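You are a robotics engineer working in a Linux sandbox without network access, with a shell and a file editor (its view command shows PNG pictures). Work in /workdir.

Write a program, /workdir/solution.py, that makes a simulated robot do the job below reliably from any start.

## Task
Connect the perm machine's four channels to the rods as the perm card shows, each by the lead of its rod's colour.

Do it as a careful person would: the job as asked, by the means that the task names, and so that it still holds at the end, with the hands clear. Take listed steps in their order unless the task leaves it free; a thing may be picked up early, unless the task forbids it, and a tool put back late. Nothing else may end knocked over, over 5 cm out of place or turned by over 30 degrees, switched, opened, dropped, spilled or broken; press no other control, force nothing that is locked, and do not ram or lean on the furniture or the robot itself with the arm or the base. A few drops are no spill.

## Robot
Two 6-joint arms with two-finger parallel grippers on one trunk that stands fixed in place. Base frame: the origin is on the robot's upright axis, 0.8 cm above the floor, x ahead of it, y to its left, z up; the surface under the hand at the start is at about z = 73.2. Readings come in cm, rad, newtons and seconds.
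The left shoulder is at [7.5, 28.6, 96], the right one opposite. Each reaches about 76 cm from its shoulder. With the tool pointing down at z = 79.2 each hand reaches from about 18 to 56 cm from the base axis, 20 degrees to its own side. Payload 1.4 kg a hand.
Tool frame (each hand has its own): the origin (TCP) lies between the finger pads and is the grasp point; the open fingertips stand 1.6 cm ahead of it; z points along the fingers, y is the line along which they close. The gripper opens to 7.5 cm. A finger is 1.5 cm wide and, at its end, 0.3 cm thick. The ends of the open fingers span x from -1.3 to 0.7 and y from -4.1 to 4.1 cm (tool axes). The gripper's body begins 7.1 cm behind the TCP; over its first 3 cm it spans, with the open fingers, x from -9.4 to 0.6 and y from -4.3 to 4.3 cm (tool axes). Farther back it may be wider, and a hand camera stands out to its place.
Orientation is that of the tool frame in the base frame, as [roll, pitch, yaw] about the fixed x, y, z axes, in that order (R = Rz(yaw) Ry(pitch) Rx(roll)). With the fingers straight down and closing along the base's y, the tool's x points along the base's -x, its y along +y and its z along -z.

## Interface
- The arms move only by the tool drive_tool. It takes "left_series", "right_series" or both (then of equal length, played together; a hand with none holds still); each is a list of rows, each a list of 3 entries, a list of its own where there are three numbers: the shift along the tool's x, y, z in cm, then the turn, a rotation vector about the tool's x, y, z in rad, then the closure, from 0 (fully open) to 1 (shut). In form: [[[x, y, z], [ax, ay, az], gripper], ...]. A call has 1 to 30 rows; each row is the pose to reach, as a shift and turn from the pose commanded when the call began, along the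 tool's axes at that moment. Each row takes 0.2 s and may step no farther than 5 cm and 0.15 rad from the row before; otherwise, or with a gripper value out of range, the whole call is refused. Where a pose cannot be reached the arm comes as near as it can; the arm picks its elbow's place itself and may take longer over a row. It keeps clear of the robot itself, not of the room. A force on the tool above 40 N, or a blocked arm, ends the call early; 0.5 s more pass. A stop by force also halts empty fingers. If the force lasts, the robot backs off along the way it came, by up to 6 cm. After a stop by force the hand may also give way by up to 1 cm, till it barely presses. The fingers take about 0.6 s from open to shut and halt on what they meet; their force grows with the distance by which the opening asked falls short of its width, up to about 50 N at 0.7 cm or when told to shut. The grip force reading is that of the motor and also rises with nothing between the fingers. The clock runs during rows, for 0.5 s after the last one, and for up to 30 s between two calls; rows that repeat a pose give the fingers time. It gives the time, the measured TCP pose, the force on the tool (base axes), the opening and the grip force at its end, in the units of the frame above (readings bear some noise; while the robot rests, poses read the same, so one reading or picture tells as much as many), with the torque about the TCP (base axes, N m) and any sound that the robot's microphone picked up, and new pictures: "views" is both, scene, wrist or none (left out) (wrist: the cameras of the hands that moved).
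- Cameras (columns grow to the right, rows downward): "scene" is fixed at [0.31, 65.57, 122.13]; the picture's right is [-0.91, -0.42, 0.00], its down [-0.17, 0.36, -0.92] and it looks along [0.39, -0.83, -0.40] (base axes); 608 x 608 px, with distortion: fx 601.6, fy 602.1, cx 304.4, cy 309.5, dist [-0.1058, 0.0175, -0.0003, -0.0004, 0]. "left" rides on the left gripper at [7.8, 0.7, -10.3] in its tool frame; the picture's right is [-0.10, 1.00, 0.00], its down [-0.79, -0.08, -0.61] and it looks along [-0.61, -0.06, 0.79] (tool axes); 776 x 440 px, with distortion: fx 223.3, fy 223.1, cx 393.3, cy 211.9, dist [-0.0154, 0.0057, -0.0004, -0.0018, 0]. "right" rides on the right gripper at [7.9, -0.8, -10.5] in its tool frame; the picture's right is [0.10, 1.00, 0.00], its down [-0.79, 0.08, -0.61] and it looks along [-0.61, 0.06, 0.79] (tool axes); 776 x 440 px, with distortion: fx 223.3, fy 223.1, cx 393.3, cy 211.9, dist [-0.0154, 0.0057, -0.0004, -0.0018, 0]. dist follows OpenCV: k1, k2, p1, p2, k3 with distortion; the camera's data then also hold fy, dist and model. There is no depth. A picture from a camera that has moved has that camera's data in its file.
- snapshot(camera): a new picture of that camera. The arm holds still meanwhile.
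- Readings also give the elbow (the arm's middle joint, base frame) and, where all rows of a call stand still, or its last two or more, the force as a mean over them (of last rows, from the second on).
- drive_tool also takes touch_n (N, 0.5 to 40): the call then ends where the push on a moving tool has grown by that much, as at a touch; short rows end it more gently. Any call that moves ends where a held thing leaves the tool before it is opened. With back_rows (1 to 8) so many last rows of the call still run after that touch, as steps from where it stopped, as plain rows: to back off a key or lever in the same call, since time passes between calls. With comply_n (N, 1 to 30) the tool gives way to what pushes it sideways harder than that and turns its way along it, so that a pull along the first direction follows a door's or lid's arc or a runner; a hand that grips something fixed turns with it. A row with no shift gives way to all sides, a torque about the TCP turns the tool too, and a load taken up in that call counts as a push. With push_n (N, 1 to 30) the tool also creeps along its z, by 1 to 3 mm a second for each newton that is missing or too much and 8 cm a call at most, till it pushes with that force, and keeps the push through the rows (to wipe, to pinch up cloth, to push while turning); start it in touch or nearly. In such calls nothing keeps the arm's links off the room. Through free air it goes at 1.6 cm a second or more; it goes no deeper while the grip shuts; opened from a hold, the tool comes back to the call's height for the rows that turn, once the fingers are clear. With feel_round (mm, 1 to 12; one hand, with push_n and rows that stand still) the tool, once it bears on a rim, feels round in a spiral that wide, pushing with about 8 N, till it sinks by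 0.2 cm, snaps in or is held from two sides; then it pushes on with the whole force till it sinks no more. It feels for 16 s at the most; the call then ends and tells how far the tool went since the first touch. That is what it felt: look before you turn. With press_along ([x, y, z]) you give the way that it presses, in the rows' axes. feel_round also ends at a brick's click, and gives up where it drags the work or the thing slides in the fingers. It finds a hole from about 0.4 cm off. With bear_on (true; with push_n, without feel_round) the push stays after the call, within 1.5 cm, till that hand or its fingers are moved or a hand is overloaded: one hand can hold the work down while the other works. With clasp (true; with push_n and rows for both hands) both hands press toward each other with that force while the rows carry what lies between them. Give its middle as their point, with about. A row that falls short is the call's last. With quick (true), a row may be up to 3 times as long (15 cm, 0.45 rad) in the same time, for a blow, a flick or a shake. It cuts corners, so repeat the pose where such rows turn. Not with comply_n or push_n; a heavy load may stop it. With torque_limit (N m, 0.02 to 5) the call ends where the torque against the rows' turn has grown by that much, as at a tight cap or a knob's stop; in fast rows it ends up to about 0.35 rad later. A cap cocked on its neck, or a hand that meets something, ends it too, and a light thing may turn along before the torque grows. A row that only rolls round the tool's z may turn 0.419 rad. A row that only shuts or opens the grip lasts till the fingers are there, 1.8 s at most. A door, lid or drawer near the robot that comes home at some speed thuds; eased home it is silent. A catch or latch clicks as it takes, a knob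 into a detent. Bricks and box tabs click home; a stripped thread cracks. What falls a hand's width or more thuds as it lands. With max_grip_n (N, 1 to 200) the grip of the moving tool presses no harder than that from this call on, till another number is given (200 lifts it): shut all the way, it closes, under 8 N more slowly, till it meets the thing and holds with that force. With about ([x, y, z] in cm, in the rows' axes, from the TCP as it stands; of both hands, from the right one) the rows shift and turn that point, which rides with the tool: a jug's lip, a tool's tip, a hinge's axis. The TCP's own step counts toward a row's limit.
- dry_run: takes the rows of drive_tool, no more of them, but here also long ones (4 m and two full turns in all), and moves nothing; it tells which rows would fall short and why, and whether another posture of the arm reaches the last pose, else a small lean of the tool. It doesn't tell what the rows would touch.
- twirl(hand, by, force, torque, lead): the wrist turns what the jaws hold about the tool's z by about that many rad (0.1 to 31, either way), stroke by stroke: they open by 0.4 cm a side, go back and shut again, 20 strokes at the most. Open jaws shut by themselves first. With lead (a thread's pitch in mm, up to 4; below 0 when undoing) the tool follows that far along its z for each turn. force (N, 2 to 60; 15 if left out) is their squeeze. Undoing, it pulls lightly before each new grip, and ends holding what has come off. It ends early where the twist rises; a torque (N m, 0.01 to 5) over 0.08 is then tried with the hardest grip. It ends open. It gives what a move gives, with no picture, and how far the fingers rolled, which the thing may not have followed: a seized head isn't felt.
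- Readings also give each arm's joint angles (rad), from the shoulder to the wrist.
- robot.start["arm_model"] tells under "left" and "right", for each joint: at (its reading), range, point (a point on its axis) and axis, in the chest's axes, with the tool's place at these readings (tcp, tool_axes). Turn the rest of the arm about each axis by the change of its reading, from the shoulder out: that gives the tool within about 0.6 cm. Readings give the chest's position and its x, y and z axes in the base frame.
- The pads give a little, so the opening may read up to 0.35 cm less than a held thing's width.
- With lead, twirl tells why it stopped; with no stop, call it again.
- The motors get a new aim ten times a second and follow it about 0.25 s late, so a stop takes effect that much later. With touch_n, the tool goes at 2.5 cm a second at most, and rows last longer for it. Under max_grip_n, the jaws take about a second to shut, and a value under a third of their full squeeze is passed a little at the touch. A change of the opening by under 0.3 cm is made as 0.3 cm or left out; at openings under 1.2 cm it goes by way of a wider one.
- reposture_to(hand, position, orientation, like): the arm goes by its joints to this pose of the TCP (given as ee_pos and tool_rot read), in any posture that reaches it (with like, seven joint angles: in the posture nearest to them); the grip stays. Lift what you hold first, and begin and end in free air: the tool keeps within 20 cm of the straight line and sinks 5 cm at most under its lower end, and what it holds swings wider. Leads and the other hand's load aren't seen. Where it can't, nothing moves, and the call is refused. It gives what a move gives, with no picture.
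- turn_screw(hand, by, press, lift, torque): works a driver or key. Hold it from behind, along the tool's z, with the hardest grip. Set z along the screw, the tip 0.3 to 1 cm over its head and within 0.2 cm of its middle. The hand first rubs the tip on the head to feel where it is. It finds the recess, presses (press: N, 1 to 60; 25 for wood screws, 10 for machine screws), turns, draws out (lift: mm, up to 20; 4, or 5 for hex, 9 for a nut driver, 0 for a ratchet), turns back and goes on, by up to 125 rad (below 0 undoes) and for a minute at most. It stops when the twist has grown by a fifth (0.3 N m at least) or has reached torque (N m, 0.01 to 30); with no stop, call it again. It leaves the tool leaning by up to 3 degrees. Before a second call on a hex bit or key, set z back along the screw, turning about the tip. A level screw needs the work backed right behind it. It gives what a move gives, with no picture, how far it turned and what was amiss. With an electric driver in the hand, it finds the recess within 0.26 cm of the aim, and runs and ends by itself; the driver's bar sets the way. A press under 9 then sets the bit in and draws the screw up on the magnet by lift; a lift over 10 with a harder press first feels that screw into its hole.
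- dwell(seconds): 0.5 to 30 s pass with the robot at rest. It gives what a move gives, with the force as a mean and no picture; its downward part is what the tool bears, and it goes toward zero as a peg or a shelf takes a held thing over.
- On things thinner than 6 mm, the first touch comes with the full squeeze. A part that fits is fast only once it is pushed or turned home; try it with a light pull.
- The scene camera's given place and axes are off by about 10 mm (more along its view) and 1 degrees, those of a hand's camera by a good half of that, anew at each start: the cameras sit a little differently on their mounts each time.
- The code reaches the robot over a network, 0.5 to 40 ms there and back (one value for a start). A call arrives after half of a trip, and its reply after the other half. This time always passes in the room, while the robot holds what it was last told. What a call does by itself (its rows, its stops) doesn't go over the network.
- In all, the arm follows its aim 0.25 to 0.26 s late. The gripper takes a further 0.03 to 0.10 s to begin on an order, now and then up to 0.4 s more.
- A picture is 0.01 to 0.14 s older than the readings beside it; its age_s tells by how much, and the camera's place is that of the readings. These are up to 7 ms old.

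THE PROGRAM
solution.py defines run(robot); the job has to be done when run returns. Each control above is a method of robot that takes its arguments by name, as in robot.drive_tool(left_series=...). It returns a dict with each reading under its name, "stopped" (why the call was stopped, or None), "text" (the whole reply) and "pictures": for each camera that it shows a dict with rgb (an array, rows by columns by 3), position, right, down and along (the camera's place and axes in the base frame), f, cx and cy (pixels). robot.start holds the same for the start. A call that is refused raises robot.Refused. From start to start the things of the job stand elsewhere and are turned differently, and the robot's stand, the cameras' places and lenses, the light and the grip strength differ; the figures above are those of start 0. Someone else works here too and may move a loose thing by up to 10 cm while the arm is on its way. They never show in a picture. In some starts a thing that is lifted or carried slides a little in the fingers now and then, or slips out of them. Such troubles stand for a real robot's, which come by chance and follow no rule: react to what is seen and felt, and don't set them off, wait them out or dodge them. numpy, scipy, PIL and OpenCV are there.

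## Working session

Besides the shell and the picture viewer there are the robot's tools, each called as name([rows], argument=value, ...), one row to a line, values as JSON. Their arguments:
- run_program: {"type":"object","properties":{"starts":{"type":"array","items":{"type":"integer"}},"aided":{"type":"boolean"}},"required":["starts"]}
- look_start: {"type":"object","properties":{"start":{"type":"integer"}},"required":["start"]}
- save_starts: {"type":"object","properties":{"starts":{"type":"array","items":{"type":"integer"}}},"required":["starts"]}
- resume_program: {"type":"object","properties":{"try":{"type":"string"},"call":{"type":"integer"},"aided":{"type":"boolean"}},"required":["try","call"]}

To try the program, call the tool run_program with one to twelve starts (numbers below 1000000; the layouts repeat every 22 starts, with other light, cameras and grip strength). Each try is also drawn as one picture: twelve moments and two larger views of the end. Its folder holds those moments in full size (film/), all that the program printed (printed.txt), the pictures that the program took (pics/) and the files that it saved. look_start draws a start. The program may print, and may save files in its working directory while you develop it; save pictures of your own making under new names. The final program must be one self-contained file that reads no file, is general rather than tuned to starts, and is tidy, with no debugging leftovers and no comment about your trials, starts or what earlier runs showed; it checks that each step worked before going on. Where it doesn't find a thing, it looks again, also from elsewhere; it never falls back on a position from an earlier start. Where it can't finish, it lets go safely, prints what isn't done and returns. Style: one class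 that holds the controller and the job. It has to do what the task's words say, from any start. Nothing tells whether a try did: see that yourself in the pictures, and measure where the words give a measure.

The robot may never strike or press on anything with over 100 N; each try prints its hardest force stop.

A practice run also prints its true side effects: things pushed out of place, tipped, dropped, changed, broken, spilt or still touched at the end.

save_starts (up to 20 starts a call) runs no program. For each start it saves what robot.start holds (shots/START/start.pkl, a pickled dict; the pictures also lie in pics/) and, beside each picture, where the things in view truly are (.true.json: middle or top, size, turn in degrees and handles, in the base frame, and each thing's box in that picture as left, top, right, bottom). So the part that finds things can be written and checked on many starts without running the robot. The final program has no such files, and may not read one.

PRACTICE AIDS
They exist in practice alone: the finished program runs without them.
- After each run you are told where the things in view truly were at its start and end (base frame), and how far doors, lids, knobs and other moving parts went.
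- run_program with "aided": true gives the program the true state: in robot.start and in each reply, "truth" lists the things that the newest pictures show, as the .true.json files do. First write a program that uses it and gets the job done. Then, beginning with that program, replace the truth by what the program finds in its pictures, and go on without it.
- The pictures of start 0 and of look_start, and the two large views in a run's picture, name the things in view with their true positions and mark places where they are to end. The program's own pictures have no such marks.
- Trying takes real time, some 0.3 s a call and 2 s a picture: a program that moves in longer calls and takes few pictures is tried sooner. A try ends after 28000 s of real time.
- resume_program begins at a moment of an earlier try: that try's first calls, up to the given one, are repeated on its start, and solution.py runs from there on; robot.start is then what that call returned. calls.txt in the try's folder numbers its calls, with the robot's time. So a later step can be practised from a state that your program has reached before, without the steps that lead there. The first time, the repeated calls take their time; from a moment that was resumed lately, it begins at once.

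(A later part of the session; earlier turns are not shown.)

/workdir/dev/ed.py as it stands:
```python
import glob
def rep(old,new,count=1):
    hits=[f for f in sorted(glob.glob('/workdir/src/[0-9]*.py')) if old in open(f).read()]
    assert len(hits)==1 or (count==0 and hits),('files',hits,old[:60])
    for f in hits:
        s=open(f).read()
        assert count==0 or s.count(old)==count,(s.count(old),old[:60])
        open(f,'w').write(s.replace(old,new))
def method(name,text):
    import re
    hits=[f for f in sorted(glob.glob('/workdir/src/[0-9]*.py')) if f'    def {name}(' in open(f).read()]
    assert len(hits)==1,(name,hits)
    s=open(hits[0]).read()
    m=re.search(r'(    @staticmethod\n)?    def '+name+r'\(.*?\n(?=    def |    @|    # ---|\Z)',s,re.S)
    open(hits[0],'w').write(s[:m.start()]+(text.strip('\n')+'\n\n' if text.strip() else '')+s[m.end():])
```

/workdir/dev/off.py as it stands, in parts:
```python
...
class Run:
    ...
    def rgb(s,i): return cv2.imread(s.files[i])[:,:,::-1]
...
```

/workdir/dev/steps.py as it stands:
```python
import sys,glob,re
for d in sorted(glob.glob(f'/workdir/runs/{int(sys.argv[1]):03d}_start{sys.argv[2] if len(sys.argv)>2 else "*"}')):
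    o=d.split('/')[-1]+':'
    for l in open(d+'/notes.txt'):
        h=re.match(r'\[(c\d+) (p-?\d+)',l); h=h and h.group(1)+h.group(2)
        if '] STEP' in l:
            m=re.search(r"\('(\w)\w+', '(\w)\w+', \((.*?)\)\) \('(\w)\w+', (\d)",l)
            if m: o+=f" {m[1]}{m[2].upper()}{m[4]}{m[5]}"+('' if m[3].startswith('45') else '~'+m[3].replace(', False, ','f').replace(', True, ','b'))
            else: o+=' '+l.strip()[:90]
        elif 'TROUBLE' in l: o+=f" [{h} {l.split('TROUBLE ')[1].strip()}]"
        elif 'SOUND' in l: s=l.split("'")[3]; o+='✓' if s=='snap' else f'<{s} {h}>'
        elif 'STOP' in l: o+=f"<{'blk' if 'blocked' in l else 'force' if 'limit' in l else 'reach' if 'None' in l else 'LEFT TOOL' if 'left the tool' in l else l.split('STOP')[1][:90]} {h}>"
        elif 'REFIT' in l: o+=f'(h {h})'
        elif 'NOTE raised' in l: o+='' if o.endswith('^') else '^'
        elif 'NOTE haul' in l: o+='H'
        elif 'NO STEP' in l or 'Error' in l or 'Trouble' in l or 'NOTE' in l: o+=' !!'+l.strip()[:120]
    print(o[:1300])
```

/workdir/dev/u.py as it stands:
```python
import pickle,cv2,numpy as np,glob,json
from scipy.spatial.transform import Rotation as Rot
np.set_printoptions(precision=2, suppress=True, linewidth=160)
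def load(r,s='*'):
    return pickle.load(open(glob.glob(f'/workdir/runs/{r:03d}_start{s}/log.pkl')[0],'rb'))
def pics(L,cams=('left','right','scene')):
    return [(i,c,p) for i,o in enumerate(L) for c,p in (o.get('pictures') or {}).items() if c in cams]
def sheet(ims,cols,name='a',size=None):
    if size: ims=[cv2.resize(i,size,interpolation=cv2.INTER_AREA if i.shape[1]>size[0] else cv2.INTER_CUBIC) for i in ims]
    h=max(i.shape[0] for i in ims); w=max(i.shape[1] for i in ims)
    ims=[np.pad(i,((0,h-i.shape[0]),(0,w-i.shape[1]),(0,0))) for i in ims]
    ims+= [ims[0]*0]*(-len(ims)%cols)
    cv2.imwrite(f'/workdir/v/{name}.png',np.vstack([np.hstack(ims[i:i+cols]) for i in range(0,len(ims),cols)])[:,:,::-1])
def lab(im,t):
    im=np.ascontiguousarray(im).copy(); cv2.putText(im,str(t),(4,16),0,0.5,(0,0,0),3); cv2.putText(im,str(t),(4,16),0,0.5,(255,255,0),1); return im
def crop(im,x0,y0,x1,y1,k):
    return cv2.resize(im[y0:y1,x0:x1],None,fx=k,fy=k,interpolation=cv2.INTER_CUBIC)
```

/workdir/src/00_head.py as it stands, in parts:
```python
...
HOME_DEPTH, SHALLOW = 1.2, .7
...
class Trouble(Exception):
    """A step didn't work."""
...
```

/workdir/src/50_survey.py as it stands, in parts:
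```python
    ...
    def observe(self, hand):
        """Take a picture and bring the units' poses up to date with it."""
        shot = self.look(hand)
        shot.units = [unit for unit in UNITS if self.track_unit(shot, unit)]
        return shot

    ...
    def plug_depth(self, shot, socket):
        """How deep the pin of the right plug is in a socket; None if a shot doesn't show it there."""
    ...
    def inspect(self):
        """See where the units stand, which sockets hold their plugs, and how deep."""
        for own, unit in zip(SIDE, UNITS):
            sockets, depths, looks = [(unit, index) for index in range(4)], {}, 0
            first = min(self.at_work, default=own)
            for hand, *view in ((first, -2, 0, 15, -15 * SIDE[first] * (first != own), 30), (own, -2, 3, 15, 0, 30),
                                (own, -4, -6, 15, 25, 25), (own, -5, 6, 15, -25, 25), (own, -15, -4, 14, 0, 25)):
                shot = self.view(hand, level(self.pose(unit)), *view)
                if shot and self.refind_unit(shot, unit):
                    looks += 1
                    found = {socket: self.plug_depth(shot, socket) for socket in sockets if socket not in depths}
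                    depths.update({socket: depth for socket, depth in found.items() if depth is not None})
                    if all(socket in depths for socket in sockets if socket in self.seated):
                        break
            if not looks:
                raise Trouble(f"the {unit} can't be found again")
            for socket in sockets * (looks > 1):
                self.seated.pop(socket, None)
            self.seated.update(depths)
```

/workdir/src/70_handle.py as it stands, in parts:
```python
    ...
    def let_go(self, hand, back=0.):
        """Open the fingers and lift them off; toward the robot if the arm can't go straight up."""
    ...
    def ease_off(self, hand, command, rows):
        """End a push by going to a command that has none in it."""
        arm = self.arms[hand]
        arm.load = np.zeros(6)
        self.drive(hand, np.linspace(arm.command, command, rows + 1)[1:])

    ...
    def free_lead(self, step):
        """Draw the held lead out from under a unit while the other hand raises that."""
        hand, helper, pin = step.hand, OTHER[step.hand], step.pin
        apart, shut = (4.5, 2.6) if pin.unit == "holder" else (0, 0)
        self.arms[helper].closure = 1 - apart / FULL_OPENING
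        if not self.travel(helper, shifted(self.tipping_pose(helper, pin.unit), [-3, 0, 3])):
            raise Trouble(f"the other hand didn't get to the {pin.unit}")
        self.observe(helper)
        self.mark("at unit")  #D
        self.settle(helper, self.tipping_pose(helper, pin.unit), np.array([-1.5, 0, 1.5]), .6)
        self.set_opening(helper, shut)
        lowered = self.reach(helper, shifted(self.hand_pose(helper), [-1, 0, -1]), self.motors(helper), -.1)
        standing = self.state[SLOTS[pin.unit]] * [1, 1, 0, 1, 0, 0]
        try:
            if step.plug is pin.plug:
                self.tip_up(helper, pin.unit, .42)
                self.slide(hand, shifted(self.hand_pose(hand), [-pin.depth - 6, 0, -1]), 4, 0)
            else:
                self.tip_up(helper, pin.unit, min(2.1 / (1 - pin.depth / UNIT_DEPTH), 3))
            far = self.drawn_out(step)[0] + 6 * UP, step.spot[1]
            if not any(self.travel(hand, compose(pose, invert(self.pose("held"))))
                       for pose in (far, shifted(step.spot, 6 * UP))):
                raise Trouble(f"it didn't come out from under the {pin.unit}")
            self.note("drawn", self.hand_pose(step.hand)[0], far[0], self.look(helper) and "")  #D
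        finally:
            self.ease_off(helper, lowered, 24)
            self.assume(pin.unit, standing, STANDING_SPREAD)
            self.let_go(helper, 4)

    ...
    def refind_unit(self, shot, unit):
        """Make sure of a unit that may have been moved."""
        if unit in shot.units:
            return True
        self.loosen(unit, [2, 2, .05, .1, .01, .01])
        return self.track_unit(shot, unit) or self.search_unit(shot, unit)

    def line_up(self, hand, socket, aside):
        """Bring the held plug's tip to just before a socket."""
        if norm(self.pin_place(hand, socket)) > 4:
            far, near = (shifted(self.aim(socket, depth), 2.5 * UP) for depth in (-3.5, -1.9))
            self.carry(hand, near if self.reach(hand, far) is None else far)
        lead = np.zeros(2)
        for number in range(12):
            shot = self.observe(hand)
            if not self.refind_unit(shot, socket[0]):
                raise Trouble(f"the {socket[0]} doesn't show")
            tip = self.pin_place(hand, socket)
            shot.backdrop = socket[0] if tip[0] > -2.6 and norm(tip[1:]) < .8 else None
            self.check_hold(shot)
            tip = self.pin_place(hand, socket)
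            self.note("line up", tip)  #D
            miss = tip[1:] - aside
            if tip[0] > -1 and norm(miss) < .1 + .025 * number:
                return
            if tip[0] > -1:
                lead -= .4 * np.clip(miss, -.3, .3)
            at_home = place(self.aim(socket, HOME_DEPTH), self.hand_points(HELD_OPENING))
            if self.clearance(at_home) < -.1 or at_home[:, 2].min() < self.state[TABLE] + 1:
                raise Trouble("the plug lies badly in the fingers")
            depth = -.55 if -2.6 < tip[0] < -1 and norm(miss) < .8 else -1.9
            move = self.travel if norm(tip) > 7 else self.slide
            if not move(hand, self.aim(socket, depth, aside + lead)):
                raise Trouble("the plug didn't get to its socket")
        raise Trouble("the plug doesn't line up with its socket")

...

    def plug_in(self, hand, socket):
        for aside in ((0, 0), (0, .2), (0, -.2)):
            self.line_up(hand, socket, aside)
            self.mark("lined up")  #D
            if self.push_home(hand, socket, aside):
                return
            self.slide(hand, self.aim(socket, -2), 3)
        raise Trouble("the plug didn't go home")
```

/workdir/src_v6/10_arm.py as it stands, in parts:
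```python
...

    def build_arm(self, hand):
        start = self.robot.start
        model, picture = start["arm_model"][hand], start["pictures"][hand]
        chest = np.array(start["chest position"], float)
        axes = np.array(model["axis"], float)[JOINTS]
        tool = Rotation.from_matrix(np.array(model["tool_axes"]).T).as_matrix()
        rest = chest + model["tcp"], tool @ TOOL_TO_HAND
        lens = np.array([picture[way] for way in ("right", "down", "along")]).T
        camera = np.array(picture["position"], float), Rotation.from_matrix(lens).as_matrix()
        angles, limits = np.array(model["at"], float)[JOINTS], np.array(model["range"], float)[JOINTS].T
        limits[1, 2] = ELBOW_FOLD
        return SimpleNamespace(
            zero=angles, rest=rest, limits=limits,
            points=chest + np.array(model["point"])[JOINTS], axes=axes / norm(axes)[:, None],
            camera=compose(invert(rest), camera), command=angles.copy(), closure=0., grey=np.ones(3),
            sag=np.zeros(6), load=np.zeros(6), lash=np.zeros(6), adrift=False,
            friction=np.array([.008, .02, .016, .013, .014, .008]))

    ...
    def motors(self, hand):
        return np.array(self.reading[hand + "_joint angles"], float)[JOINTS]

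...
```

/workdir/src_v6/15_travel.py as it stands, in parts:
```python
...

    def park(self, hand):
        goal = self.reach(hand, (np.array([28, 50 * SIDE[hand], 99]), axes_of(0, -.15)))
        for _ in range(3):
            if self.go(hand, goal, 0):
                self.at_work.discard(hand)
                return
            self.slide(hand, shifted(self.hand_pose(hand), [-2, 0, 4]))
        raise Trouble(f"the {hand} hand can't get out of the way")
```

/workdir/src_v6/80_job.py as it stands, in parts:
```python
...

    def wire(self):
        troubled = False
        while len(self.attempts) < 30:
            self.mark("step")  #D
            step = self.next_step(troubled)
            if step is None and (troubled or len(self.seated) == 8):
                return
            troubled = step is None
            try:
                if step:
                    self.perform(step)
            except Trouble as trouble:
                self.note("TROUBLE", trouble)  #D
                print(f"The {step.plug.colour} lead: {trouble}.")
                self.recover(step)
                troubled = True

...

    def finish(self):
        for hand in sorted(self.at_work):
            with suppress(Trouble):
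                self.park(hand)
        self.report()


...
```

View /workdir/v/a.png

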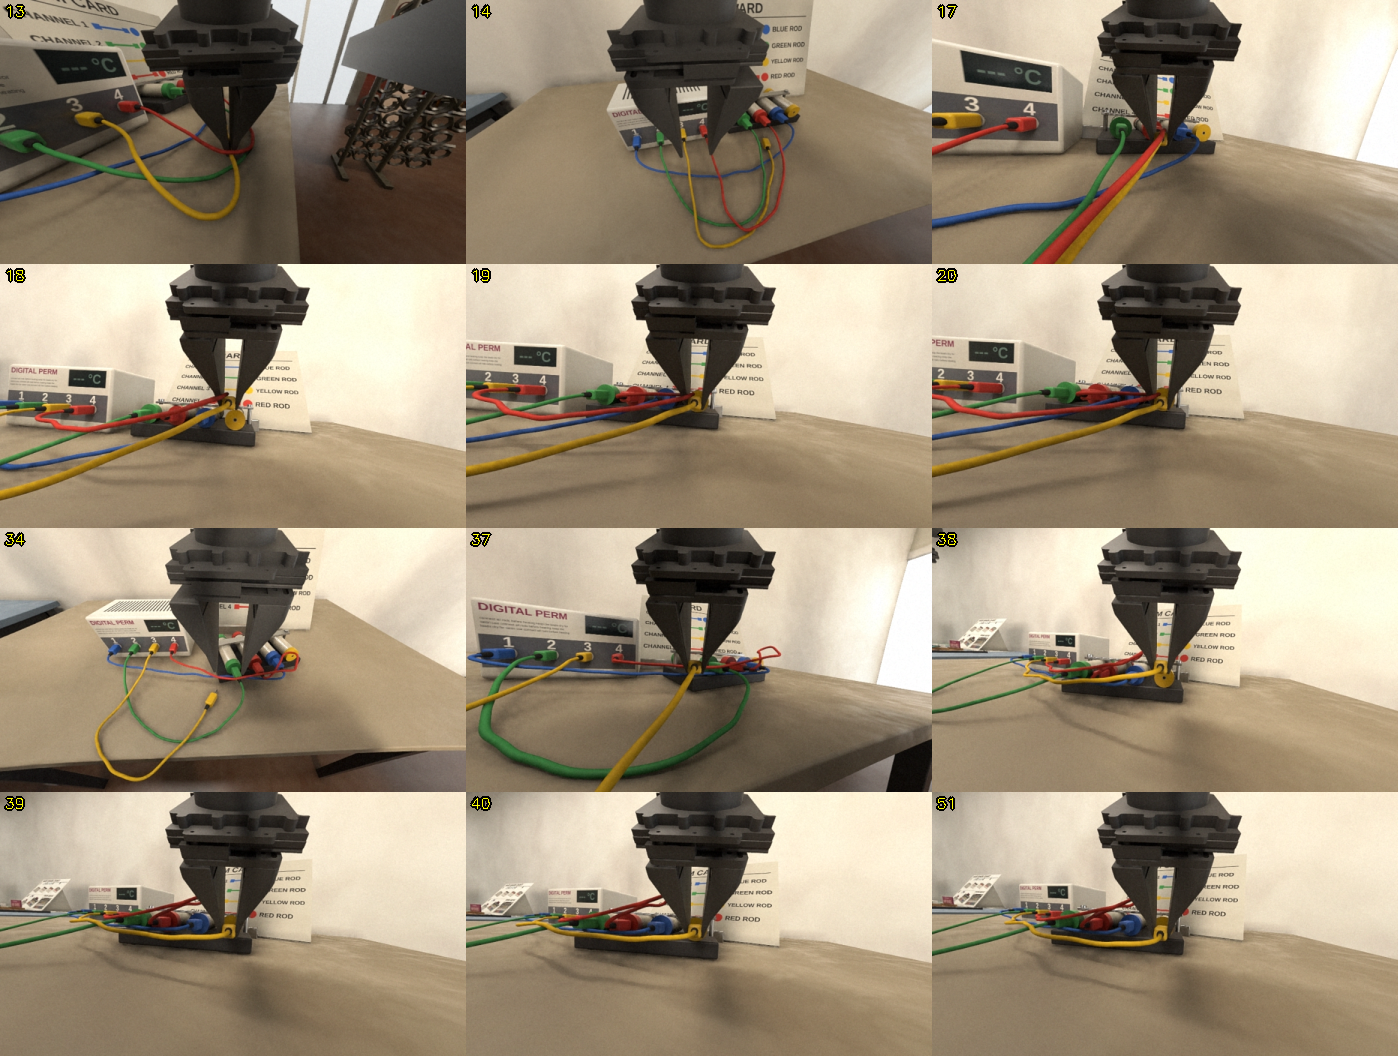

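```bash
cd /workdir/dev; cat > p45.py <<'EOF'
from ed import *
rep('''        lead = np.zeros(2)
        for number in range(12):
            shot = self.observe(hand)
            if not self.refind_unit(shot, socket[0]):
                raise Trouble(f"the {socket[0]} doesn't show")
''','''        lead, seen = np.zeros(2), -np.inf
        for number in range(12):
            shot = self.observe(hand)
            if socket[0] in shot.units or number - seen > 3:  # from close by, cords may hide it for a few looks
                seen = number
                if not self.refind_unit(shot, socket[0]):
                    raise Trouble(f"the {socket[0]} doesn't show")
''')
rep('''                    found = {socket: self.plug_depth(shot, socket) for socket in sockets if socket not in depths}
                    depths.update({socket: depth for socket, depth in found.items() if depth is not None})
                    if all(socket in depths for socket in sockets if socket in self.seated):
''','''                    unsure = [socket for socket in sockets if depths.get(socket, 0) < SHALLOW]
                    found = {socket: self.plug_depth(shot, socket) for socket in unsure}
                    depths.update({socket: depth for socket, depth in found.items() if depth is not None})
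                    if all(depths.get(socket, 0) >= SHALLOW for socket in sockets if socket in self.seated):
''')
rep('''        except Trouble as trouble:
            print(f"Stopped: {trouble}.")''','''        except (Trouble, self.robot.Refused) as trouble:
            print(f"Stopped: {trouble}.")''')
EOF
python p45.py; sed -n '/def track_unit/,$p' ../src/30_pictures.py; python steps.py 38 351 | cut -c1-500;  python steps.py 38 343 | cut -c1-600; python steps.py 38 373 | cut -c1-400; grep -hE "heave|drawn" ../runs/038_start{351,373,343}/notes.txt | cut -c1-130
```

```text
    def track_unit(self, shot, unit):
        """Refine a unit's pose, if it shows where it is thought to be or near there."""
        if unit not in self.known:
            return False
        result = self.fit(shot, unit)
        if result.count < 40:
            return False
        if self.accept(result, .8):
            return True
        across = np.arange(-4.2, 4.3, .3)
        shift = self.best_shift(shot, unit, lattice(np.arange(-3, 3.1), across, across))[0]
        corners = self.front_pattern(unit, 1)[1]
        guess = self.explain(shot, unit, corners, self.project(shot, self.camera(shot, unit), corners + shift))
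        result = self.fit(shot, unit, guess, WIDE_SEARCH)
        return result.count >= 40 and self.accept(result, .68)

038_start351: gLm1~35b-20, 0 gRh0~0f0, 0 gRm1~20f0, 0 yRm2✓ gRm1(h c181p59) [c183p60 the plug lies badly in the fingers] gRm1 [c209p68 the fingers didn't shut on the plug alone] gLm1✓ bRm0✓ gRh0✓ rRh1~0b0, 0 rRh1✓ rRm3✓ bRh2~0f0, 0 bRh2✓ yRh3✓
038_start343: yLm2~35b0, 0^ gLm1~35b0, 0^ gRh0~0b0, 0 yRh3~35f0, 0 gRm1✓ bRm0✓ gRh0✓ yRm2✓ rRh1✓ rRm3✓ yRh3<force c389p124> [c389p124 the fingers didn't shut on the plug alone] yRh3~0f20, -30 bRh2✓ yRh3✓
038_start373: gLm1~35b-20, 0 gRh0~0b0, 0 yRm2✓ gRh0(h c173p56)✓ gRm1(h c229p76)✓ bRm0✓ rRh1~0b0, 0 rRh1✓ rRm3✓ bRh2~0f0, 0 bRh2✓ yRh3✓
[c63 p25 138s] heave 4.00 -0.23 [52.01  0.77  0.21 -0.18  0.04 -0.  ] [-9.4, -1.7, 2.4] 2.05
[c65 p26 140s] heave 5.20 -0.38 [52.04  0.7   0.36 -0.18  0.04 -0.  ] [-8.6, -0.3, -3.4] 2.04
[c67 p27 142s] heave 6.33 -0.45 [52.07  0.75  0.38 -0.18  0.04 -0.  ] [-8.9, 0.9, -3.1] 2.04
[c69 p28 144s] heave 7.53 -0.33 [52.06  0.63  0.41 -0.18  0.06 -0.01] [-10.1, 1.3, -2.8] 2.04
[c71 p29 147s] heave 8.59 -0.57 [52.11  0.59  0.47 -0.18  0.06 -0.01] [-10.3, 1.8, -3.7] 2.03
[c73 p30 149s] heave 9.79 -0.47 [52.18  0.58  0.53 -0.18  0.05 -0.01] [-12.9, 1.3, -3.5] 2.03
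[c75 p31 151s] heave 10.99 -0.47 [52.17  0.58  0.51 -0.18  0.05 -0.01] [-13.6, 1.9, -4.2] 2.03
[c77 p32 154s] heave 12.19 -0.45 [52.2   0.48  0.48 -0.18  0.05 -0.01] [-15.5, 0.9, -2.3] 2.03
[c79 p33 156s] heave 13.39 -0.44 [52.17  0.49  0.45 -0.18  0.05 -0.01] [-15.7, 2.4, -3.3] 2.03
[c81 p34 158s] heave 14.59 0.66 [52.23  0.54  1.94 -0.19  0.21 -0.02] [-10.3, 3.5, -3.6] 2.01
[c84 p35 166s] drawn [48.24 15.88 81.27] [36.72 24.31 80.24] 
[c65 p24 142s] heave 4.00 -0.19 [51.87  0.78  0.18 -0.18  0.05 -0.  ] [-9.1, -2.5, 3.1] 2.05
[c67 p25 144s] heave 5.20 -0.40 [51.94  0.77  0.37 -0.18  0.04 -0.01] [-8.4, 0.6, -2.4] 2.04
[c69 p26 146s] heave 6.29 -0.39 [51.98  0.66  0.35 -0.18  0.04 -0.01] [-9.2, -0.4, -3.1] 2.04
[c71 p27 149s] heave 7.49 -0.39 [52.03  0.63  0.43 -0.18  0.04 -0.01] [-11.1, 1.1, -4.0] 2.04
[c73 p28 151s] heave 8.69 -0.40 [51.97  0.68  0.4  -0.18  0.05 -0.01] [-10.5, 1.4, -3.8] 2.04
[c75 p29 153s] heave 9.89 -0.47 [52.    0.65  0.5  -0.18  0.06 -0.01] [-12.6, 0.4, -1.8] 2.04
[c77 p30 156s] heave 10.88 -0.67 [51.97  0.52  0.38 -0.18  0.06 -0.01] [-14.3, 0.9, -3.4] 2.03
[c79 p31 158s] heave 12.08 -0.63 [52.01  0.54  0.42 -0.18  0.06 -0.01] [-14.8, 1.0, -3.1] 2.03
[c81 p32 160s] heave 13.28 -0.60 [52.05  0.48  0.47 -0.18  0.06 -0.01] [-15.2, 1.4, -3.3] 2.03
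[c83 p33 163s] heave 14.48 -0.16 [52.04  0.48  0.96 -0.18  0.11 -0.01] [-15.3, 1.9, -2.3] 2.03
[c86 p34 170s] drawn [36.78 25.41 80.28] [36.58 24.3  79.  ] 
[c48 p17 102s] heave 4.00 -0.00 [ 53.85 -28.95   0.1   -0.18   0.03  -0.01] [-2.4, 0.8, -9.1] 1.86
[c50 p18 104s] heave 5.20 -0.00 [ 53.83 -28.83   0.18  -0.19   0.03  -0.01] [-1.9, -0.3, -10.1] 1.85
[c52 p19 106s] heave 6.28 -0.00 [ 53.85 -28.74   0.35  -0.19   0.05  -0.  ] [-3.2, 1.2, -10.8] 1.84
[c54 p20 108s] heave 7.08 -0.01 [ 53.91 -28.67   0.63  -0.19   0.06  -0.01] [-2.9, -0.2, -10.5] 1.82
[c56 p21 110s] heave 7.69 0.11 [ 53.59 -28.64   0.85  -0.19   0.14  -0.01] [-8.3, 0.7, -7.7] 1.80
[c58 p22 112s] heave 7.28 0.13 [ 53.68 -28.72   1.75  -0.19   0.23  -0.  ] [-10.2, 1.4, -5.4] 1.68
[c60 p23 114s] heave 6.22 0.14 [ 53.77 -28.67   2.45  -0.18   0.3   -0.  ] [-11.0, 2.1, -6.1] 1.51
[c62 p24 119s] drawn [35.21 22.42 80.2 ] [35.04 21.29 78.77] 
```

```bash
cd /workdir/dev; grep -E "^\[c(16[5-9]|17.|18[0-3]|20[0-9]) " ../runs/038_start351/notes.txt | cut -c1-190|grep -v depth;  grep -E "^\[c(37[5-9]|38.) " ../runs/038_start343/notes.txt | cut -c1-190; python -c "
from off import *
r=Run(38,351); q=Run(38,343)
def c(r,i,box,k): return lab(crop(np.ascontiguousarray(r.rgb(i)[::-1,::-1]),*box,k),i)
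B=(270,160,510,400)
sheet([c(r,i,B,1.4) for i in (57,58,59,60,67,68)]+[c(q,i,B,1.4) for i in (123,124)],4,'a')"
```

```text
[c166 p55 334s] MARK step
[c168 p56 338s] scan 1 r(34.3,-22.2,-102) b(34.3,-35.5,-95) g(39.8,-44.1,-86) b(38.7,10.0,104) y(39.3,-35.7,-112) r(41.7,23.4,82) g(42.6,1.2,78) ['machine', 'holder']
[c168 p56 338s] STEP ('green', 'right', (45, False, 0, 0)) ('machine', 1) 2.12 [42.61  1.2  74.4 ] None
[c170 p57 345s] hover [-0.03  0.03  0.17] -5.88
[c170 p57 345s] finger place 0.01 0
[c172 p58 347s] plug 12 1.00 0.90 [42.53  1.14  0.85  1.23  0.19 -0.06]
[c173 p58 350s] settle [ 0.74 -0.45  0.79]
[c175 p58 353s] settle [ 0.02 -0.04 -0.  ]
[c179 p58 358s] width 1.29 55.00
[c181 p59 360s] REFIT 37 0.71 0.32 [-0.77  0.02 -1.93 -0.    0.75  0.  ] 1.29
[c183 p60 366s] held 36 0.98 0.98 [-0.7  -0.   -1.85  0.    0.7  -0.  ] 1.29
[c183 p60 366s] line up [-3.67 -0.15  2.29]
[c183 p60 366s] TROUBLE the plug lies badly in the fingers
[c202 p67 409s] hover [ 0.32 -0.59  0.04] 2.32
[c202 p67 409s] finger place 0.00 0
[c204 p68 412s] plug 29 0.66 2.27 [45.51  7.46  0.9  -0.02  0.15  0.12]
[c205 p68 414s] settle [-0.    0.09  0.08]
[c209 p68 418s] width 1.84 55.30
[c209 p68 418s] TROUBLE the fingers didn't shut on the plug alone
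[c376 p122 704s] scan 2 b(40.1,-31.2,-77) y(47.0,-26.5,-52) ['machine', 'holder']
[c376 p122 704s] STEP ('yellow', 'right', (45, False, 0, 0)) ('holder', 3) 4.41 [ 47.04 -26.52  73.  ] None
[c378 p123 710s] hover [ 0.06 -0.09 -0.08] 0.43
[c378 p123 710s] finger place 0.01 -0.40
[c380 p124 713s] plug 18 1.00 0.40 [ 47.08 -26.62   0.65  -0.89  -0.01  -0.03]
[c381 p124 715s] settle [0.6  0.69 0.85]
[c383 p124 719s] settle [0.3  0.69 0.25]
[c385 p124 722s] settle [0.2  0.27 0.19]
[c389 p124 726s] STOP stopped in row 1 (right hand): the force on the tool passed its limit at 40 N (the readings are from after the stop); the commanded pose is now the measured one []
[c389 p124 726s] width 0.29 37.60
[c389 p124 726s] TROUBLE the fingers didn't shut on the plug alone
```

View /workdir/v/a.png

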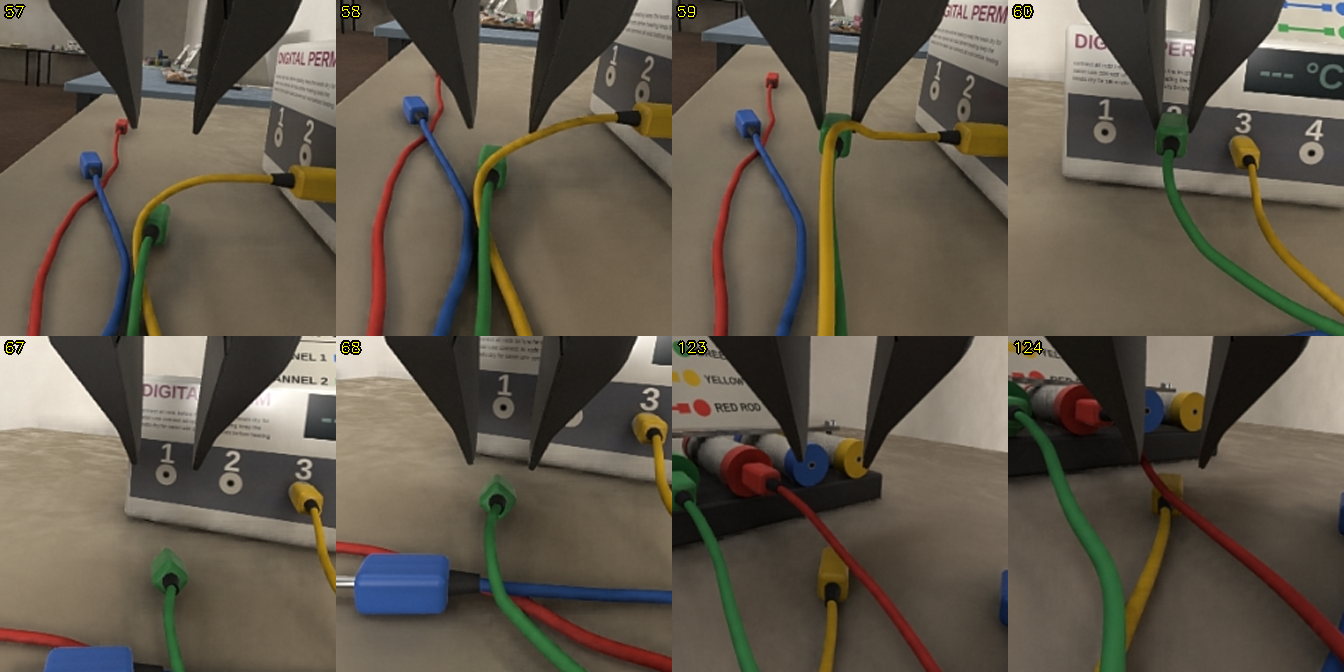

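```bash
cd /workdir/dev; python mk.py final; awk 'length>120{print FILENAME": "FNR": "length}' ../solution.py; grep -nE "note\(|mark\(|#D|open\(|pickle" ../solution.py; python - <<'EOF'
import ast,re,collections
src=open('/workdir/solution.py').read(); t=ast.parse(src)
words=collections.Counter(re.findall(r'\w+',src))
for n in ast.walk(t):
    if isinstance(n,ast.FunctionDef):
        if words[n.name]<2: print('unused def',n.name)
        st={x.id for x in ast.walk(n) if isinstance(x,ast.Name) and isinstance(x.ctx,ast.Store)}|{a.arg for a in n.args.args}
        ld={x.id for x in ast.walk(n) if isinstance(x,ast.Name) and isinstance(x.ctx,ast.Load)}
        if st-ld-{'_','self'}: print('unused local',n.name,st-ld-{'_','self'})
        if not ast.get_docstring(n) and n.end_lineno-n.lineno>5: print('no doc',n.name,n.end_lineno-n.lineno)
for n in t.body:
    if isinstance(n,ast.Assign):
        for x in ast.walk(n.targets[0]):
            if isinstance(x,ast.Name) and words[x.id]<2: print('unused const',x.id)
at=collections.Counter(x.attr for x in ast.walk(t) if isinstance(x,ast.Attribute) and isinstance(x.ctx,ast.Load))
print({x.attr for x in ast.walk(t) if isinstance(x,ast.Attribute) and isinstance(x.ctx,ast.Store)}-set(at))
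print({k.arg for x in ast.walk(t) if isinstance(x,ast.Call) and getattr(x.func,'id','')=='SimpleNamespace' for k in x.keywords}-set(at))
EOF
cat ../src/20_filter.py; sed -n '/reach = -.9 if end_on/,/def track_unit/p' ../src/30_pictures.py
```

```text
1857 lines
unused def __init__
no doc __init__ 25
no doc build_arm 16
no doc park 7
no doc project 7
no doc colour_masks 6
no doc plug_in 6
no doc wire 13
no doc report 10
no doc work 6
set()
{None}
    # ------------------------------------------------------------------ the filter

    def assume(self, name, values, spread):
        slot = SLOTS[name]
        self.state[slot] = values
        self.covariance[slot] = 0
        self.covariance[:, slot] = 0
        self.loosen(name, spread)

    def loosen(self, name, spread):
        self.covariance[SLOTS[name], SLOTS[name]] += np.diag(np.square(spread))

    def assume_pose(self, name, pose, spread):
        origin = pose[0] - (0 if name == "held" else self.state[TABLE] * UP)
        self.assume(name, np.r_[origin, Rotation.from_matrix(pose[1]).as_euler("ZYX")], spread)

    def pose(self, name, state=None):
        """A thing's pose in the base frame; that of the held plug in the hand frame."""
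        state = self.state if state is None else state
        values = state[SLOTS[name]]
        return values[:3] + (0 if name == "held" else state[TABLE] * UP), axes_of(*values[3:])

    def camera(self, shot, frame=None, state=None):
        """The pose of a shot's camera in a thing's frame, the hand's, or the base frame."""
        state = self.state if state is None else state
        mount = state[SLOTS["mount", shot.hand]]
        pose = compose(self.arms[shot.hand].camera, (mount[:3], turn(mount[3:])))
        if frame not in ("hand", "held"):
            pose = compose(self.links(shot.hand, shot.angles + self.joint_error(shot.hand, state))[0], pose)
        return pose if frame in (None, "hand") else compose(invert(self.pose(frame, state)), pose)

    def sensitivity(self, shot, frame, state):
        """How the camera shifts and turns in that frame with each entry of the state."""
        origin, axes = self.camera(shot, frame, state)
        slopes = np.zeros((6, len(state)))
        names = [("mount", shot.hand)] + [frame] * (frame != "hand")
        if frame not in ("hand", "held"):
            names.append(("offset", shot.hand))
        for i in np.r_[(TABLE, *(SLOTS[name] for name in names))]:
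            moved = self.camera(shot, frame, state + 1e-5 * (np.arange(len(state)) == i))
            spin = moved[1] @ axes.T
            slopes[:, i] = np.r_[moved[0] - origin, spin[2, 1], spin[0, 2], spin[1, 0]] / 1e-5
        slopes[:, SLOTS["play", shot.hand]] = slopes[:, SLOTS["offset", shot.hand]]
        return slopes

    def correct(self, shot, frame, state, points, normals, offsets, weights):
        """One Kalman step on how far model points lie off in the picture, along their normals."""
        camera = self.camera(shot, frame, state)
        here = self.project(shot, camera, points)
        pull = np.stack([((self.project(shot, camera, points + 1e-3 * way) - here) * normals).sum(1) / 1e-3
                         for way in np.eye(3)], 1)
        rows = -np.c_[pull, np.cross(points - camera[0], pull)]
        slopes = self.sensitivity(shot, frame, state)
        information = rows.T @ (rows * weights[:, None]) @ slopes
        spread = self.covariance @ slopes.T
        gain = spread @ np.linalg.inv(np.eye(6) + information @ spread)
        covariance = self.covariance - gain @ information @ self.covariance
        change = gain @ (rows.T @ (weights * offsets) + information @ (state - self.state))
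        moved = slopes @ change
        surprise = moved @ np.linalg.solve(slopes @ spread + 1e-10 * np.eye(6), moved)
        return self.state + change, (covariance + covariance.T) / 2, surprise

    def explain(self, shot, frame, points, pixels):
        """The likeliest state that puts points of a thing near these pixels."""
        guess = self.state
        for _ in range(4):
            miss = pixels - self.project(shot, self.camera(shot, frame, guess), points)
            guess = self.correct(shot, frame, guess, np.repeat(points, 2, 0), np.tile(np.eye(2), (len(points), 1)),
                                 miss.ravel(), np.full(miss.size, .3))[0]
        return guess

    def fit(self, shot, frame, state=None, radii=(5, 4, 3, 2, 2)):
        """Fit a thing's outlines to a shot's edges; nothing is kept until the fit is accepted."""
        state = self.state if state is None else state
        result = SimpleNamespace(match=0., surprise=0., count=0)
        for radius in radii:
            camera = self.camera(shot, frame, state)
            points, normals, tones, noise = self.outlines(shot, frame, state)
            if len(points) < 12:
                return SimpleNamespace(match=0., surprise=0., count=0)
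            offsets, found = self.find_edges(shot, self.project(shot, camera, points), normals, tones, radius)
            weights = found / (1 + (offsets / (.45 * radius)) ** 2) ** 2 / noise ** 2
            state, covariance, surprise = self.correct(shot, frame, state, points, normals, offsets, weights)
            hits = found & (abs(offsets) < np.maximum(1, 1.3 * noise))
            result = SimpleNamespace(state=state, covariance=covariance, surprise=surprise, count=len(points),
                                     match=np.average(hits, weights=noise ** -2))
        return result

    def accept(self, result, match=.65, surprise=40):
        if result.match < match or result.surprise > surprise:
            return False
        self.state, self.covariance = result.state, result.covariance
        return True

        reach = -.9 if end_on(0) else 2
        parts = [(body, tone, .9, lambda x, y, z: (x < reach) & ((z > -.4) | (abs(y) > .4))),
                 (PLUG_BOOT[:32], -contrast, .9, lambda x, y, z: z > -.1)]
        if frame == "held" and end_on(0):
            parts.append((CORD_START, contrast, .45, lambda x, y, z: z > .12))
            if shot.backdrop:
                tone = TONES["light"] if shot.backdrop == "holder" else tone
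                parts.append((body, tone, .55, lambda x, y, z: (x > 0) & (z > .5) & (abs(y) < .45)))
        return parts

    def shapes(self, shot, frame, camera):
        """The same, with each part's points cut down to the corners of its outline."""
        if frame == "hand":
            edge = FINGER_EDGE + [0, shot.opening / 2, 0]
            return [(corners, TONES["dark"], 1.2, None) for corners in (edge[::-1], edge * [1, -1, 1])]
        shapes = []
        for points, *rest in self.solids(shot, frame, camera):
            rim = cv2.convexHull(np.float32(self.project(shot, camera, points)), returnPoints=False).ravel()
            shapes.append((points[np.r_[rim, rim[0]]], *rest))
        return shapes

    def outlines(self, shot, frame, state):
        """The visible points of those outlines, with their outward normals, tones and errors."""
        camera = self.camera(shot, frame, state)
        rows = []
        for corners, tone, noise, counts in self.shapes(shot, frame, camera):
            run = np.r_[0, np.cumsum(norm(np.diff(self.project(shot, camera, corners), axis=0)))]
            stops = np.linspace(1, run[-1] - 1, int(np.clip(run[-1] / 2, 16, 150)))
            before, points, after = (np.stack([np.interp(stops + step, run, c) for c in corners.T], 1)
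                                     for step in (-.7, 0, .7))
            along = self.project(shot, camera, after) - self.project(shot, camera, before)
            normals = along[:, ::-1] * [1, -1] / (norm(along)[:, None] + 1e-9)
            part = np.c_[points, normals, np.tile([*tone, noise], (len(points), 1))]
            rows.append(part[counts(*points.T)] if counts else part)
        rows = np.vstack(rows)
        pixels = self.project(shot, camera, rows[:, :3])
        visible = sample(self.clear_view(shot, frame, state), pixels) > .99
        for colour in COLOURS:
            if frame == "machine" or frame == "plug" and colour != self.colour:
                visible &= sample(shot.masks[colour], pixels - rows[:, 3:5]) < .3
        rows = rows[visible]
        return rows[:, :3], rows[:, 3:5], rows[:, 5:8], rows[:, 8]

    @staticmethod
    def find_edges(shot, pixels, normals, tones, radius):
        """How far along each normal the tone drops most steeply, and whether it drops at all."""
        steps = np.arange(-radius - 2, radius + 2.1, .5)
        profiles = sample(shot.rgb, pixels[:, None] + steps[:, None] * normals[:, None])
        drops = -2 * ndimage.gaussian_filter1d((profiles * tones[:, None]).sum(2), 1.6, order=1, mode="nearest")
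        peaks = (drops == ndimage.maximum_filter1d(drops, 3)) & (abs(steps) <= radius + .5)
        scores = peaks * drops * np.exp(-.5 * (steps / radius) ** 2)
        best = np.clip(scores.argmax(1), 1, len(steps) - 2)
        before, top, after = (drops[np.arange(len(best)), best + step] for step in (-1, 0, 1))
        offsets = steps[best] + .25 * (before - after) / np.minimum(before - 2 * top + after, -1e-6)
        found = (scores.max(1) > 0) & (top > max(2., .2 * np.median(top)))
        return np.where(found, offsets, 0), found

    def best_shift(self, shot, frame, shifts, gap=2.5):
        """The shift of a thing, in its own frame, that puts its outlines on the most contrast, and its score."""
        points, normals, tones, _ = self.outlines(shot, frame, self.state)
        if len(points) < 8:
            return np.zeros(3), 0.
        few = slice(None, None, len(points) // 60 + 1)
        pixels = self.project(shot, self.camera(shot, frame), points[few] + shifts[:, None])
        step = sample(shot.smooth, pixels - gap * normals[few]) - sample(shot.smooth, pixels + gap * normals[few])
        scores = np.tanh((step * tones[few]).sum(2) / 50).mean(1)
        return shifts[scores.argmax()], scores.max()

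    def calibrate_mount(self, shot):
        """Find how the camera sits on the hand from the open fingers."""
        lens = self.arms[shot.hand].camera[1]
        across = np.arange(-1.6, 1.61, .2)
        shift = self.best_shift(shot, "hand", lattice(across, across, np.arange(-3, 3.1, .3)) @ lens.T, 3)[0]
        guess = self.state.copy()
        guess[SLOTS["mount", shot.hand]][:3] -= shift @ lens
        return self.accept(self.fit(shot, "hand", guess), .8)

    # ------------------------------------------------------------------ machine, holder and card

    @staticmethod
    def front_pattern(unit, scale):
        """What a unit's front looks like, and the unit's points at the pattern's corners."""
        top = 11.45 if unit == "machine" else 6.65
        y, z = np.meshgrid(np.arange(10.3, -10.31, -1 / scale), np.arange(top, 1.05, -1 / scale))
        aside = abs(y[..., None] - SOCKETS[:, 1]).min(-1)
        radius = np.hypot(aside, z - SOCKETS[0, 2])
        pattern = 1. * (radius < CAP_RADIUS)
        if unit == "machine":
            pattern = np.ones_like(y)
            for (ys, zs), shade in ((BAND, .45), (DISPLAY, .15), (((0, 9.8), (7.75, 10.95)), .8)):
                pattern[(y > ys[0]) & (y < ys[1]) & (z > zs[0]) & (z < zs[1])] = shade
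            pattern[(aside < .4) & (z > 4.85) & (z < 6.35)] = .7
            pattern[radius < RING_RADIUS] = .9
        corners = lattice([0], y[0, [0, -1]], z[[0, -1], 0])
        return cv2.GaussianBlur(pattern.astype(np.float32), (0, 0), .6), corners

    def search_unit(self, shot, unit):
        """Find a unit anywhere before the robot by the pattern of its front."""
        scale = 2.5
        pattern, corners = self.front_pattern(unit, scale)
        image = shot.rgb.mean(2) / 128 if unit == "machine" else sum(shot.masks.values())
        image = cv2.GaussianBlur(image, (0, 0), 1)
        camera = self.camera(shot)
        y, z = np.meshgrid(np.arange(42, -42, -1 / scale), np.arange(19, -8, -1 / scale))
        spots = np.int32(lattice((0, pattern.shape[1] - 1), (0, pattern.shape[0] - 1)))
        grain = np.float32(np.indices(y.shape).sum(0) % 2 * .1)  # keeps blank areas from correlating
        hits = []
        for distance, yaw, roll in lattice(15 * 1.06 ** np.arange(22), np.arange(-2, 3) * .24, np.arange(-2, 3) * .06):
            middle = np.array([camera[0][0] + distance, camera[0][1], self.state[TABLE]])
            plane = place((middle, axes_of(yaw, 0, roll)), np.stack([0 * y, y, z], -1))
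            scores = cv2.matchTemplate(sample(image, self.project(shot, camera, plane)) + grain, pattern,
                                       cv2.TM_CCOEFF_NORMED)
            row, column = np.unravel_index(scores.argmax(), scores.shape)
            hits.append((scores[row, column], yaw, plane[row + spots[:, 1], column + spots[:, 0]]))
        saved = self.state.copy(), self.covariance.copy(), self.rods
        for _, yaw, spanned in sorted(hits, key=lambda hit: -hit[0])[:6]:
            self.assume(unit, [*spanned.mean(0)[:2], .02, yaw, 0, 0], [8, 8, .1, .3, .012, .01])
            guess = self.explain(shot, unit, corners, self.project(shot, camera, spanned))
            if unit == "holder" and saved[2] is None:
                caps = self.project(shot, self.camera(shot, unit, guess), np.array([disc(s, 1) for s in SOCKETS]))
                shares = np.array([sample(shot.masks[colour], caps).mean(1) for colour in COLOURS])
                self.rods = [COLOURS[i] for i in shares.argmax(0)]
                if len(set(self.rods)) < 4:
                    continue
            result = self.fit(shot, unit, guess, WIDE_SEARCH)
            if result.count > 60 and self.accept(result, .75):
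                self.known.add(unit)
                return True
        self.state, self.covariance, self.rods = saved
        return False

    def track_unit(self, shot, unit):
```

```bash
cd /workdir/dev; cat > p46.py <<'EOF'
from ed import *
rep('''    def build_arm(self, hand):
''','''    def build_arm(self, hand):
        """An arm's geometry, and what is kept and learnt about it as it moves."""
''')
rep('''    def park(self, hand):
''','''    def park(self, hand):
        """Take a hand up and out to its own side."""
''')
rep('''    def plug_in(self, hand, socket):
''','''    def plug_in(self, hand, socket):
        """Put the held plug into a socket, aiming a little higher or lower if the pin misses."""
''')
rep('''    def wire(self):
''','''    def wire(self):
        """Go on step by step until every plug is home or nothing more can be done."""
''')
rep('''            self.ease_off(helper, lowered, 24)''','''            self.ease_off(helper, self.motors(helper) if lowered is None else lowered, 24)''')
rep('''    def finish(self):
        for hand in sorted(self.at_work):''','''    def finish(self):
        """Take the hands clear and say how the job stands."""
        if self.holding:
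            self.let_go(self.holding)
        for hand in sorted(self.at_work):''')
EOF
python p46.py; cd ../runs; grep -hoE "TROUBLE .*" 0[23]*/notes.txt | sort | uniq -c | sort -rn; grep -E "left the tool|slipped|plug isn't where" */notes.txt | cut -c1-150
```

```text
     22 TROUBLE the plug isn't where it was
     14 TROUBLE the fingers didn't shut on the plug alone
     11 TROUBLE something is in the hand's way
     10 TROUBLE the plug can't be taken as it lies
      6 TROUBLE the fingers didn't shut on the cord alone
      4 TROUBLE the plug didn't get to its place
      3 TROUBLE the plug didn't go home
      3 TROUBLE the holder doesn't show
      2 TROUBLE the plug lies badly in the fingers
      1 TROUBLE the right hand can't get out of the way
      1 TROUBLE the plug sticks in its socket without a snap
      1 TROUBLE the plug doesn't show between the fingers
      1 TROUBLE the machine got away from the fingers
      1 TROUBLE the hand was stopped on its way
      1 TROUBLE the hand didn't get over the cord
      1 TROUBLE the hand can't get down to the plug
      1 TROUBLE the cord isn't where it was
      1 TROUBLE its cord can't be hauled along
011_start0/notes.txt:[c30 p13 70s] TROUBLE the plug isn't where it was
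011_start0/notes.txt:[c196 p74 389s] TROUBLE the plug isn't where it was
011_start0/notes.txt:[c846 p305 1604s] TROUBLE the plug isn't where it was
011_start0/notes.txt:[c852 p307 1618s] TROUBLE the plug isn't where it was
011_start0/notes.txt:[c858 p309 1634s] TROUBLE the plug isn't where it was
011_start0/notes.txt:[c864 p311 1649s] TROUBLE the plug isn't where it was
011_start0/notes.txt:[c870 p313 1664s] TROUBLE the plug isn't where it was
011_start0/notes.txt:[c876 p315 1679s] TROUBLE the plug isn't where it was
011_start0/notes.txt:[c882 p317 1694s] TROUBLE the plug isn't where it was
011_start0/notes.txt:[c888 p319 1709s] TROUBLE the plug isn't where it was
011_start0/notes.txt:[c900 p323 1739s] TROUBLE the plug isn't where it was
011_start0/notes.txt:[c906 p325 1754s] TROUBLE the plug isn't where it was
011_start0/notes.txt:[c912 p327 1769s] TROUBLE the plug isn't where it was
011_start0/notes.txt:[c930 p333 1814s] TROUBLE the plug isn't where it was
011_start2/notes.txt:[c32 p14 75s] TROUBLE the plug isn't where it was
011_start2/notes.txt:[c120 p48 232s] TROUBLE the plug isn't where it was
011_start2/notes.txt:[c227 p88 418s] TROUBLE the plug isn't where it was
011_start2/notes.txt:[c233 p90 433s] TROUBLE the plug isn't where it was
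011_start2/notes.txt:[c449 p163 833s] TROUBLE the plug isn't where it was
011_start2/notes.txt:[c455 p165 848s] TROUBLE the plug isn't where it was
011_start2/notes.txt:[c461 p167 863s] TROUBLE the plug isn't where it was
011_start2/notes.txt:[c501 p177 947s] TROUBLE the plug isn't where it was
011_start2/notes.txt:[c507 p179 962s] TROUBLE the plug isn't where it was
011_start2/notes.txt:[c527 p185 1004s] TROUBLE the plug isn't where it was
011_start2/notes.txt:[c550 p191 1060s] TROUBLE the plug isn't where it was
011_start2/notes.txt:[c556 p193 1077s] TROUBLE the plug isn't where it was
011_start2/notes.txt:[c576 p199 1121s] TROUBLE the plug isn't where it was
011_start2/notes.txt:[c582 p201 1136s] TROUBLE the plug isn't where it was
011_start2/notes.txt:[c602 p207 1178s] TROUBLE the plug isn't where it was
011_start2/notes.txt:[c658 p221 1302s] TROUBLE the plug isn't where it was
012_start13/notes.txt:[c445 p166 842s] TROUBLE the plug isn't where it was
012_start13/notes.txt:[c461 p172 879s] TROUBLE the plug isn't where it was
012_start13/notes.txt:[c470 p175 903s] TROUBLE the plug isn't where it was
012_start13/notes.txt:[c530 p199 1037s] TROUBLE the plug isn't where it was
012_start13/notes.txt:[c545 p205 1073s] TROUBLE the plug isn't where it was
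012_start13/notes.txt:[c560 p211 1110s] TROUBLE the plug isn't where it was
012_start13/notes.txt:[c576 p217 1147s] TROUBLE the plug isn't where it was
012_start13/notes.txt:[c585 p220 1172s] TROUBLE the plug isn't where it was
012_start8/notes.txt:[c355 p126 671s] STOP stopped in row 7 (left hand): the held thing left the tool; the commanded pose is now the measured one []
013_start13/notes.txt:[c527 p187 1274s] TROUBLE the plug isn't where it was
013_start13/notes.txt:[c819 p301 2062s] TROUBLE the plug isn't where it was
013_start21/notes.txt:[c58 p23 129s] STOP stopped in row 9 (left hand): the held thing left the tool; the commanded pose is now the measured one []
015_start21/notes.txt:[c65 p25 145s] STOP stopped in row 12 (left hand): the held thing left the tool; the commanded pose is now the measured one []
016_start21/notes.txt:[c65 p25 147s] STOP stopped in row 9 (left hand): the held thing left the tool; the commanded pose is now the measured one []
017_start21/notes.txt:[c69 p2 151s] STOP stopped in row 9 (left hand): the held thing left the tool; the commanded pose is now the measured one []
018_start21/notes.txt:[c77 p6 158s] STOP stopped in row 9 (left hand): the held thing left the tool; the commanded pose is now the measured one []
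025_start240/notes.txt:[c411 p48 804s] TROUBLE the plug isn't where it was
025_start240/notes.txt:[c433 p57 864s] TROUBLE the plug isn't where it was
026_start122/notes.txt:[c257 p92 490s] TROUBLE the plug isn't where it was
026_start87/notes.txt:[c516 p188 1023s] TROUBLE the plug isn't where it was
027_start109/notes.txt:[c157 p58 330s] TROUBLE the plug isn't where it was
027_start109/notes.txt:[c303 p114 585s] TROUBLE the plug isn't where it was
027_start76/notes.txt:[c370 p132 721s] TROUBLE the plug isn't where it was
027_start76/notes.txt:[c412 p147 817s] TROUBLE the plug isn't where it was
027_start76/notes.txt:[c438 p157 878s] TROUBLE the plug isn't where it was
027_start76/notes.txt:[c463 p167 942s] TROUBLE the plug isn't where it was
027_start76/notes.txt:[c489 p177 1002s] TROUBLE the plug isn't where it was
027_start76/notes.txt:[c533 p192 1101s] TROUBLE the plug isn't where it was
027_start76/notes.txt:[c636 p229 1339s] TROUBLE the plug isn't where it was
027_start76/notes.txt:[c660 p239 1405s] TROUBLE the plug isn't where it was
027_start76/notes.txt:[c685 p249 1472s] TROUBLE the plug isn't where it was
027_start76/notes.txt:[c711 p259 1539s] TROUBLE the plug isn't where it was
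027_start76/notes.txt:[c766 p280 1674s] TROUBLE the plug isn't where it was
027_start76/notes.txt:[c791 p290 1738s] TROUBLE the plug isn't where it was
032_start329/notes.txt:[c646 p210 1301s] TROUBLE the plug isn't where it was
032_start329/notes.txt:[c665 p217 1348s] TROUBLE the plug isn't where it was
032_start329/notes.txt:[c684 p224 1394s] TROUBLE the plug isn't where it was
032_start329/notes.txt:[c835 p274 1698s] TROUBLE the plug isn't where it was
038_start353/notes.txt:[c602 p209 1124s] STOP stopped in row 12 (right hand): the held thing left the tool; the commanded pose is now the measured one
038_start353/notes.txt:[c714 p250 1368s] STOP stopped in row 3 (right hand): the held thing left the tool; the commanded pose is now the measured one 
```

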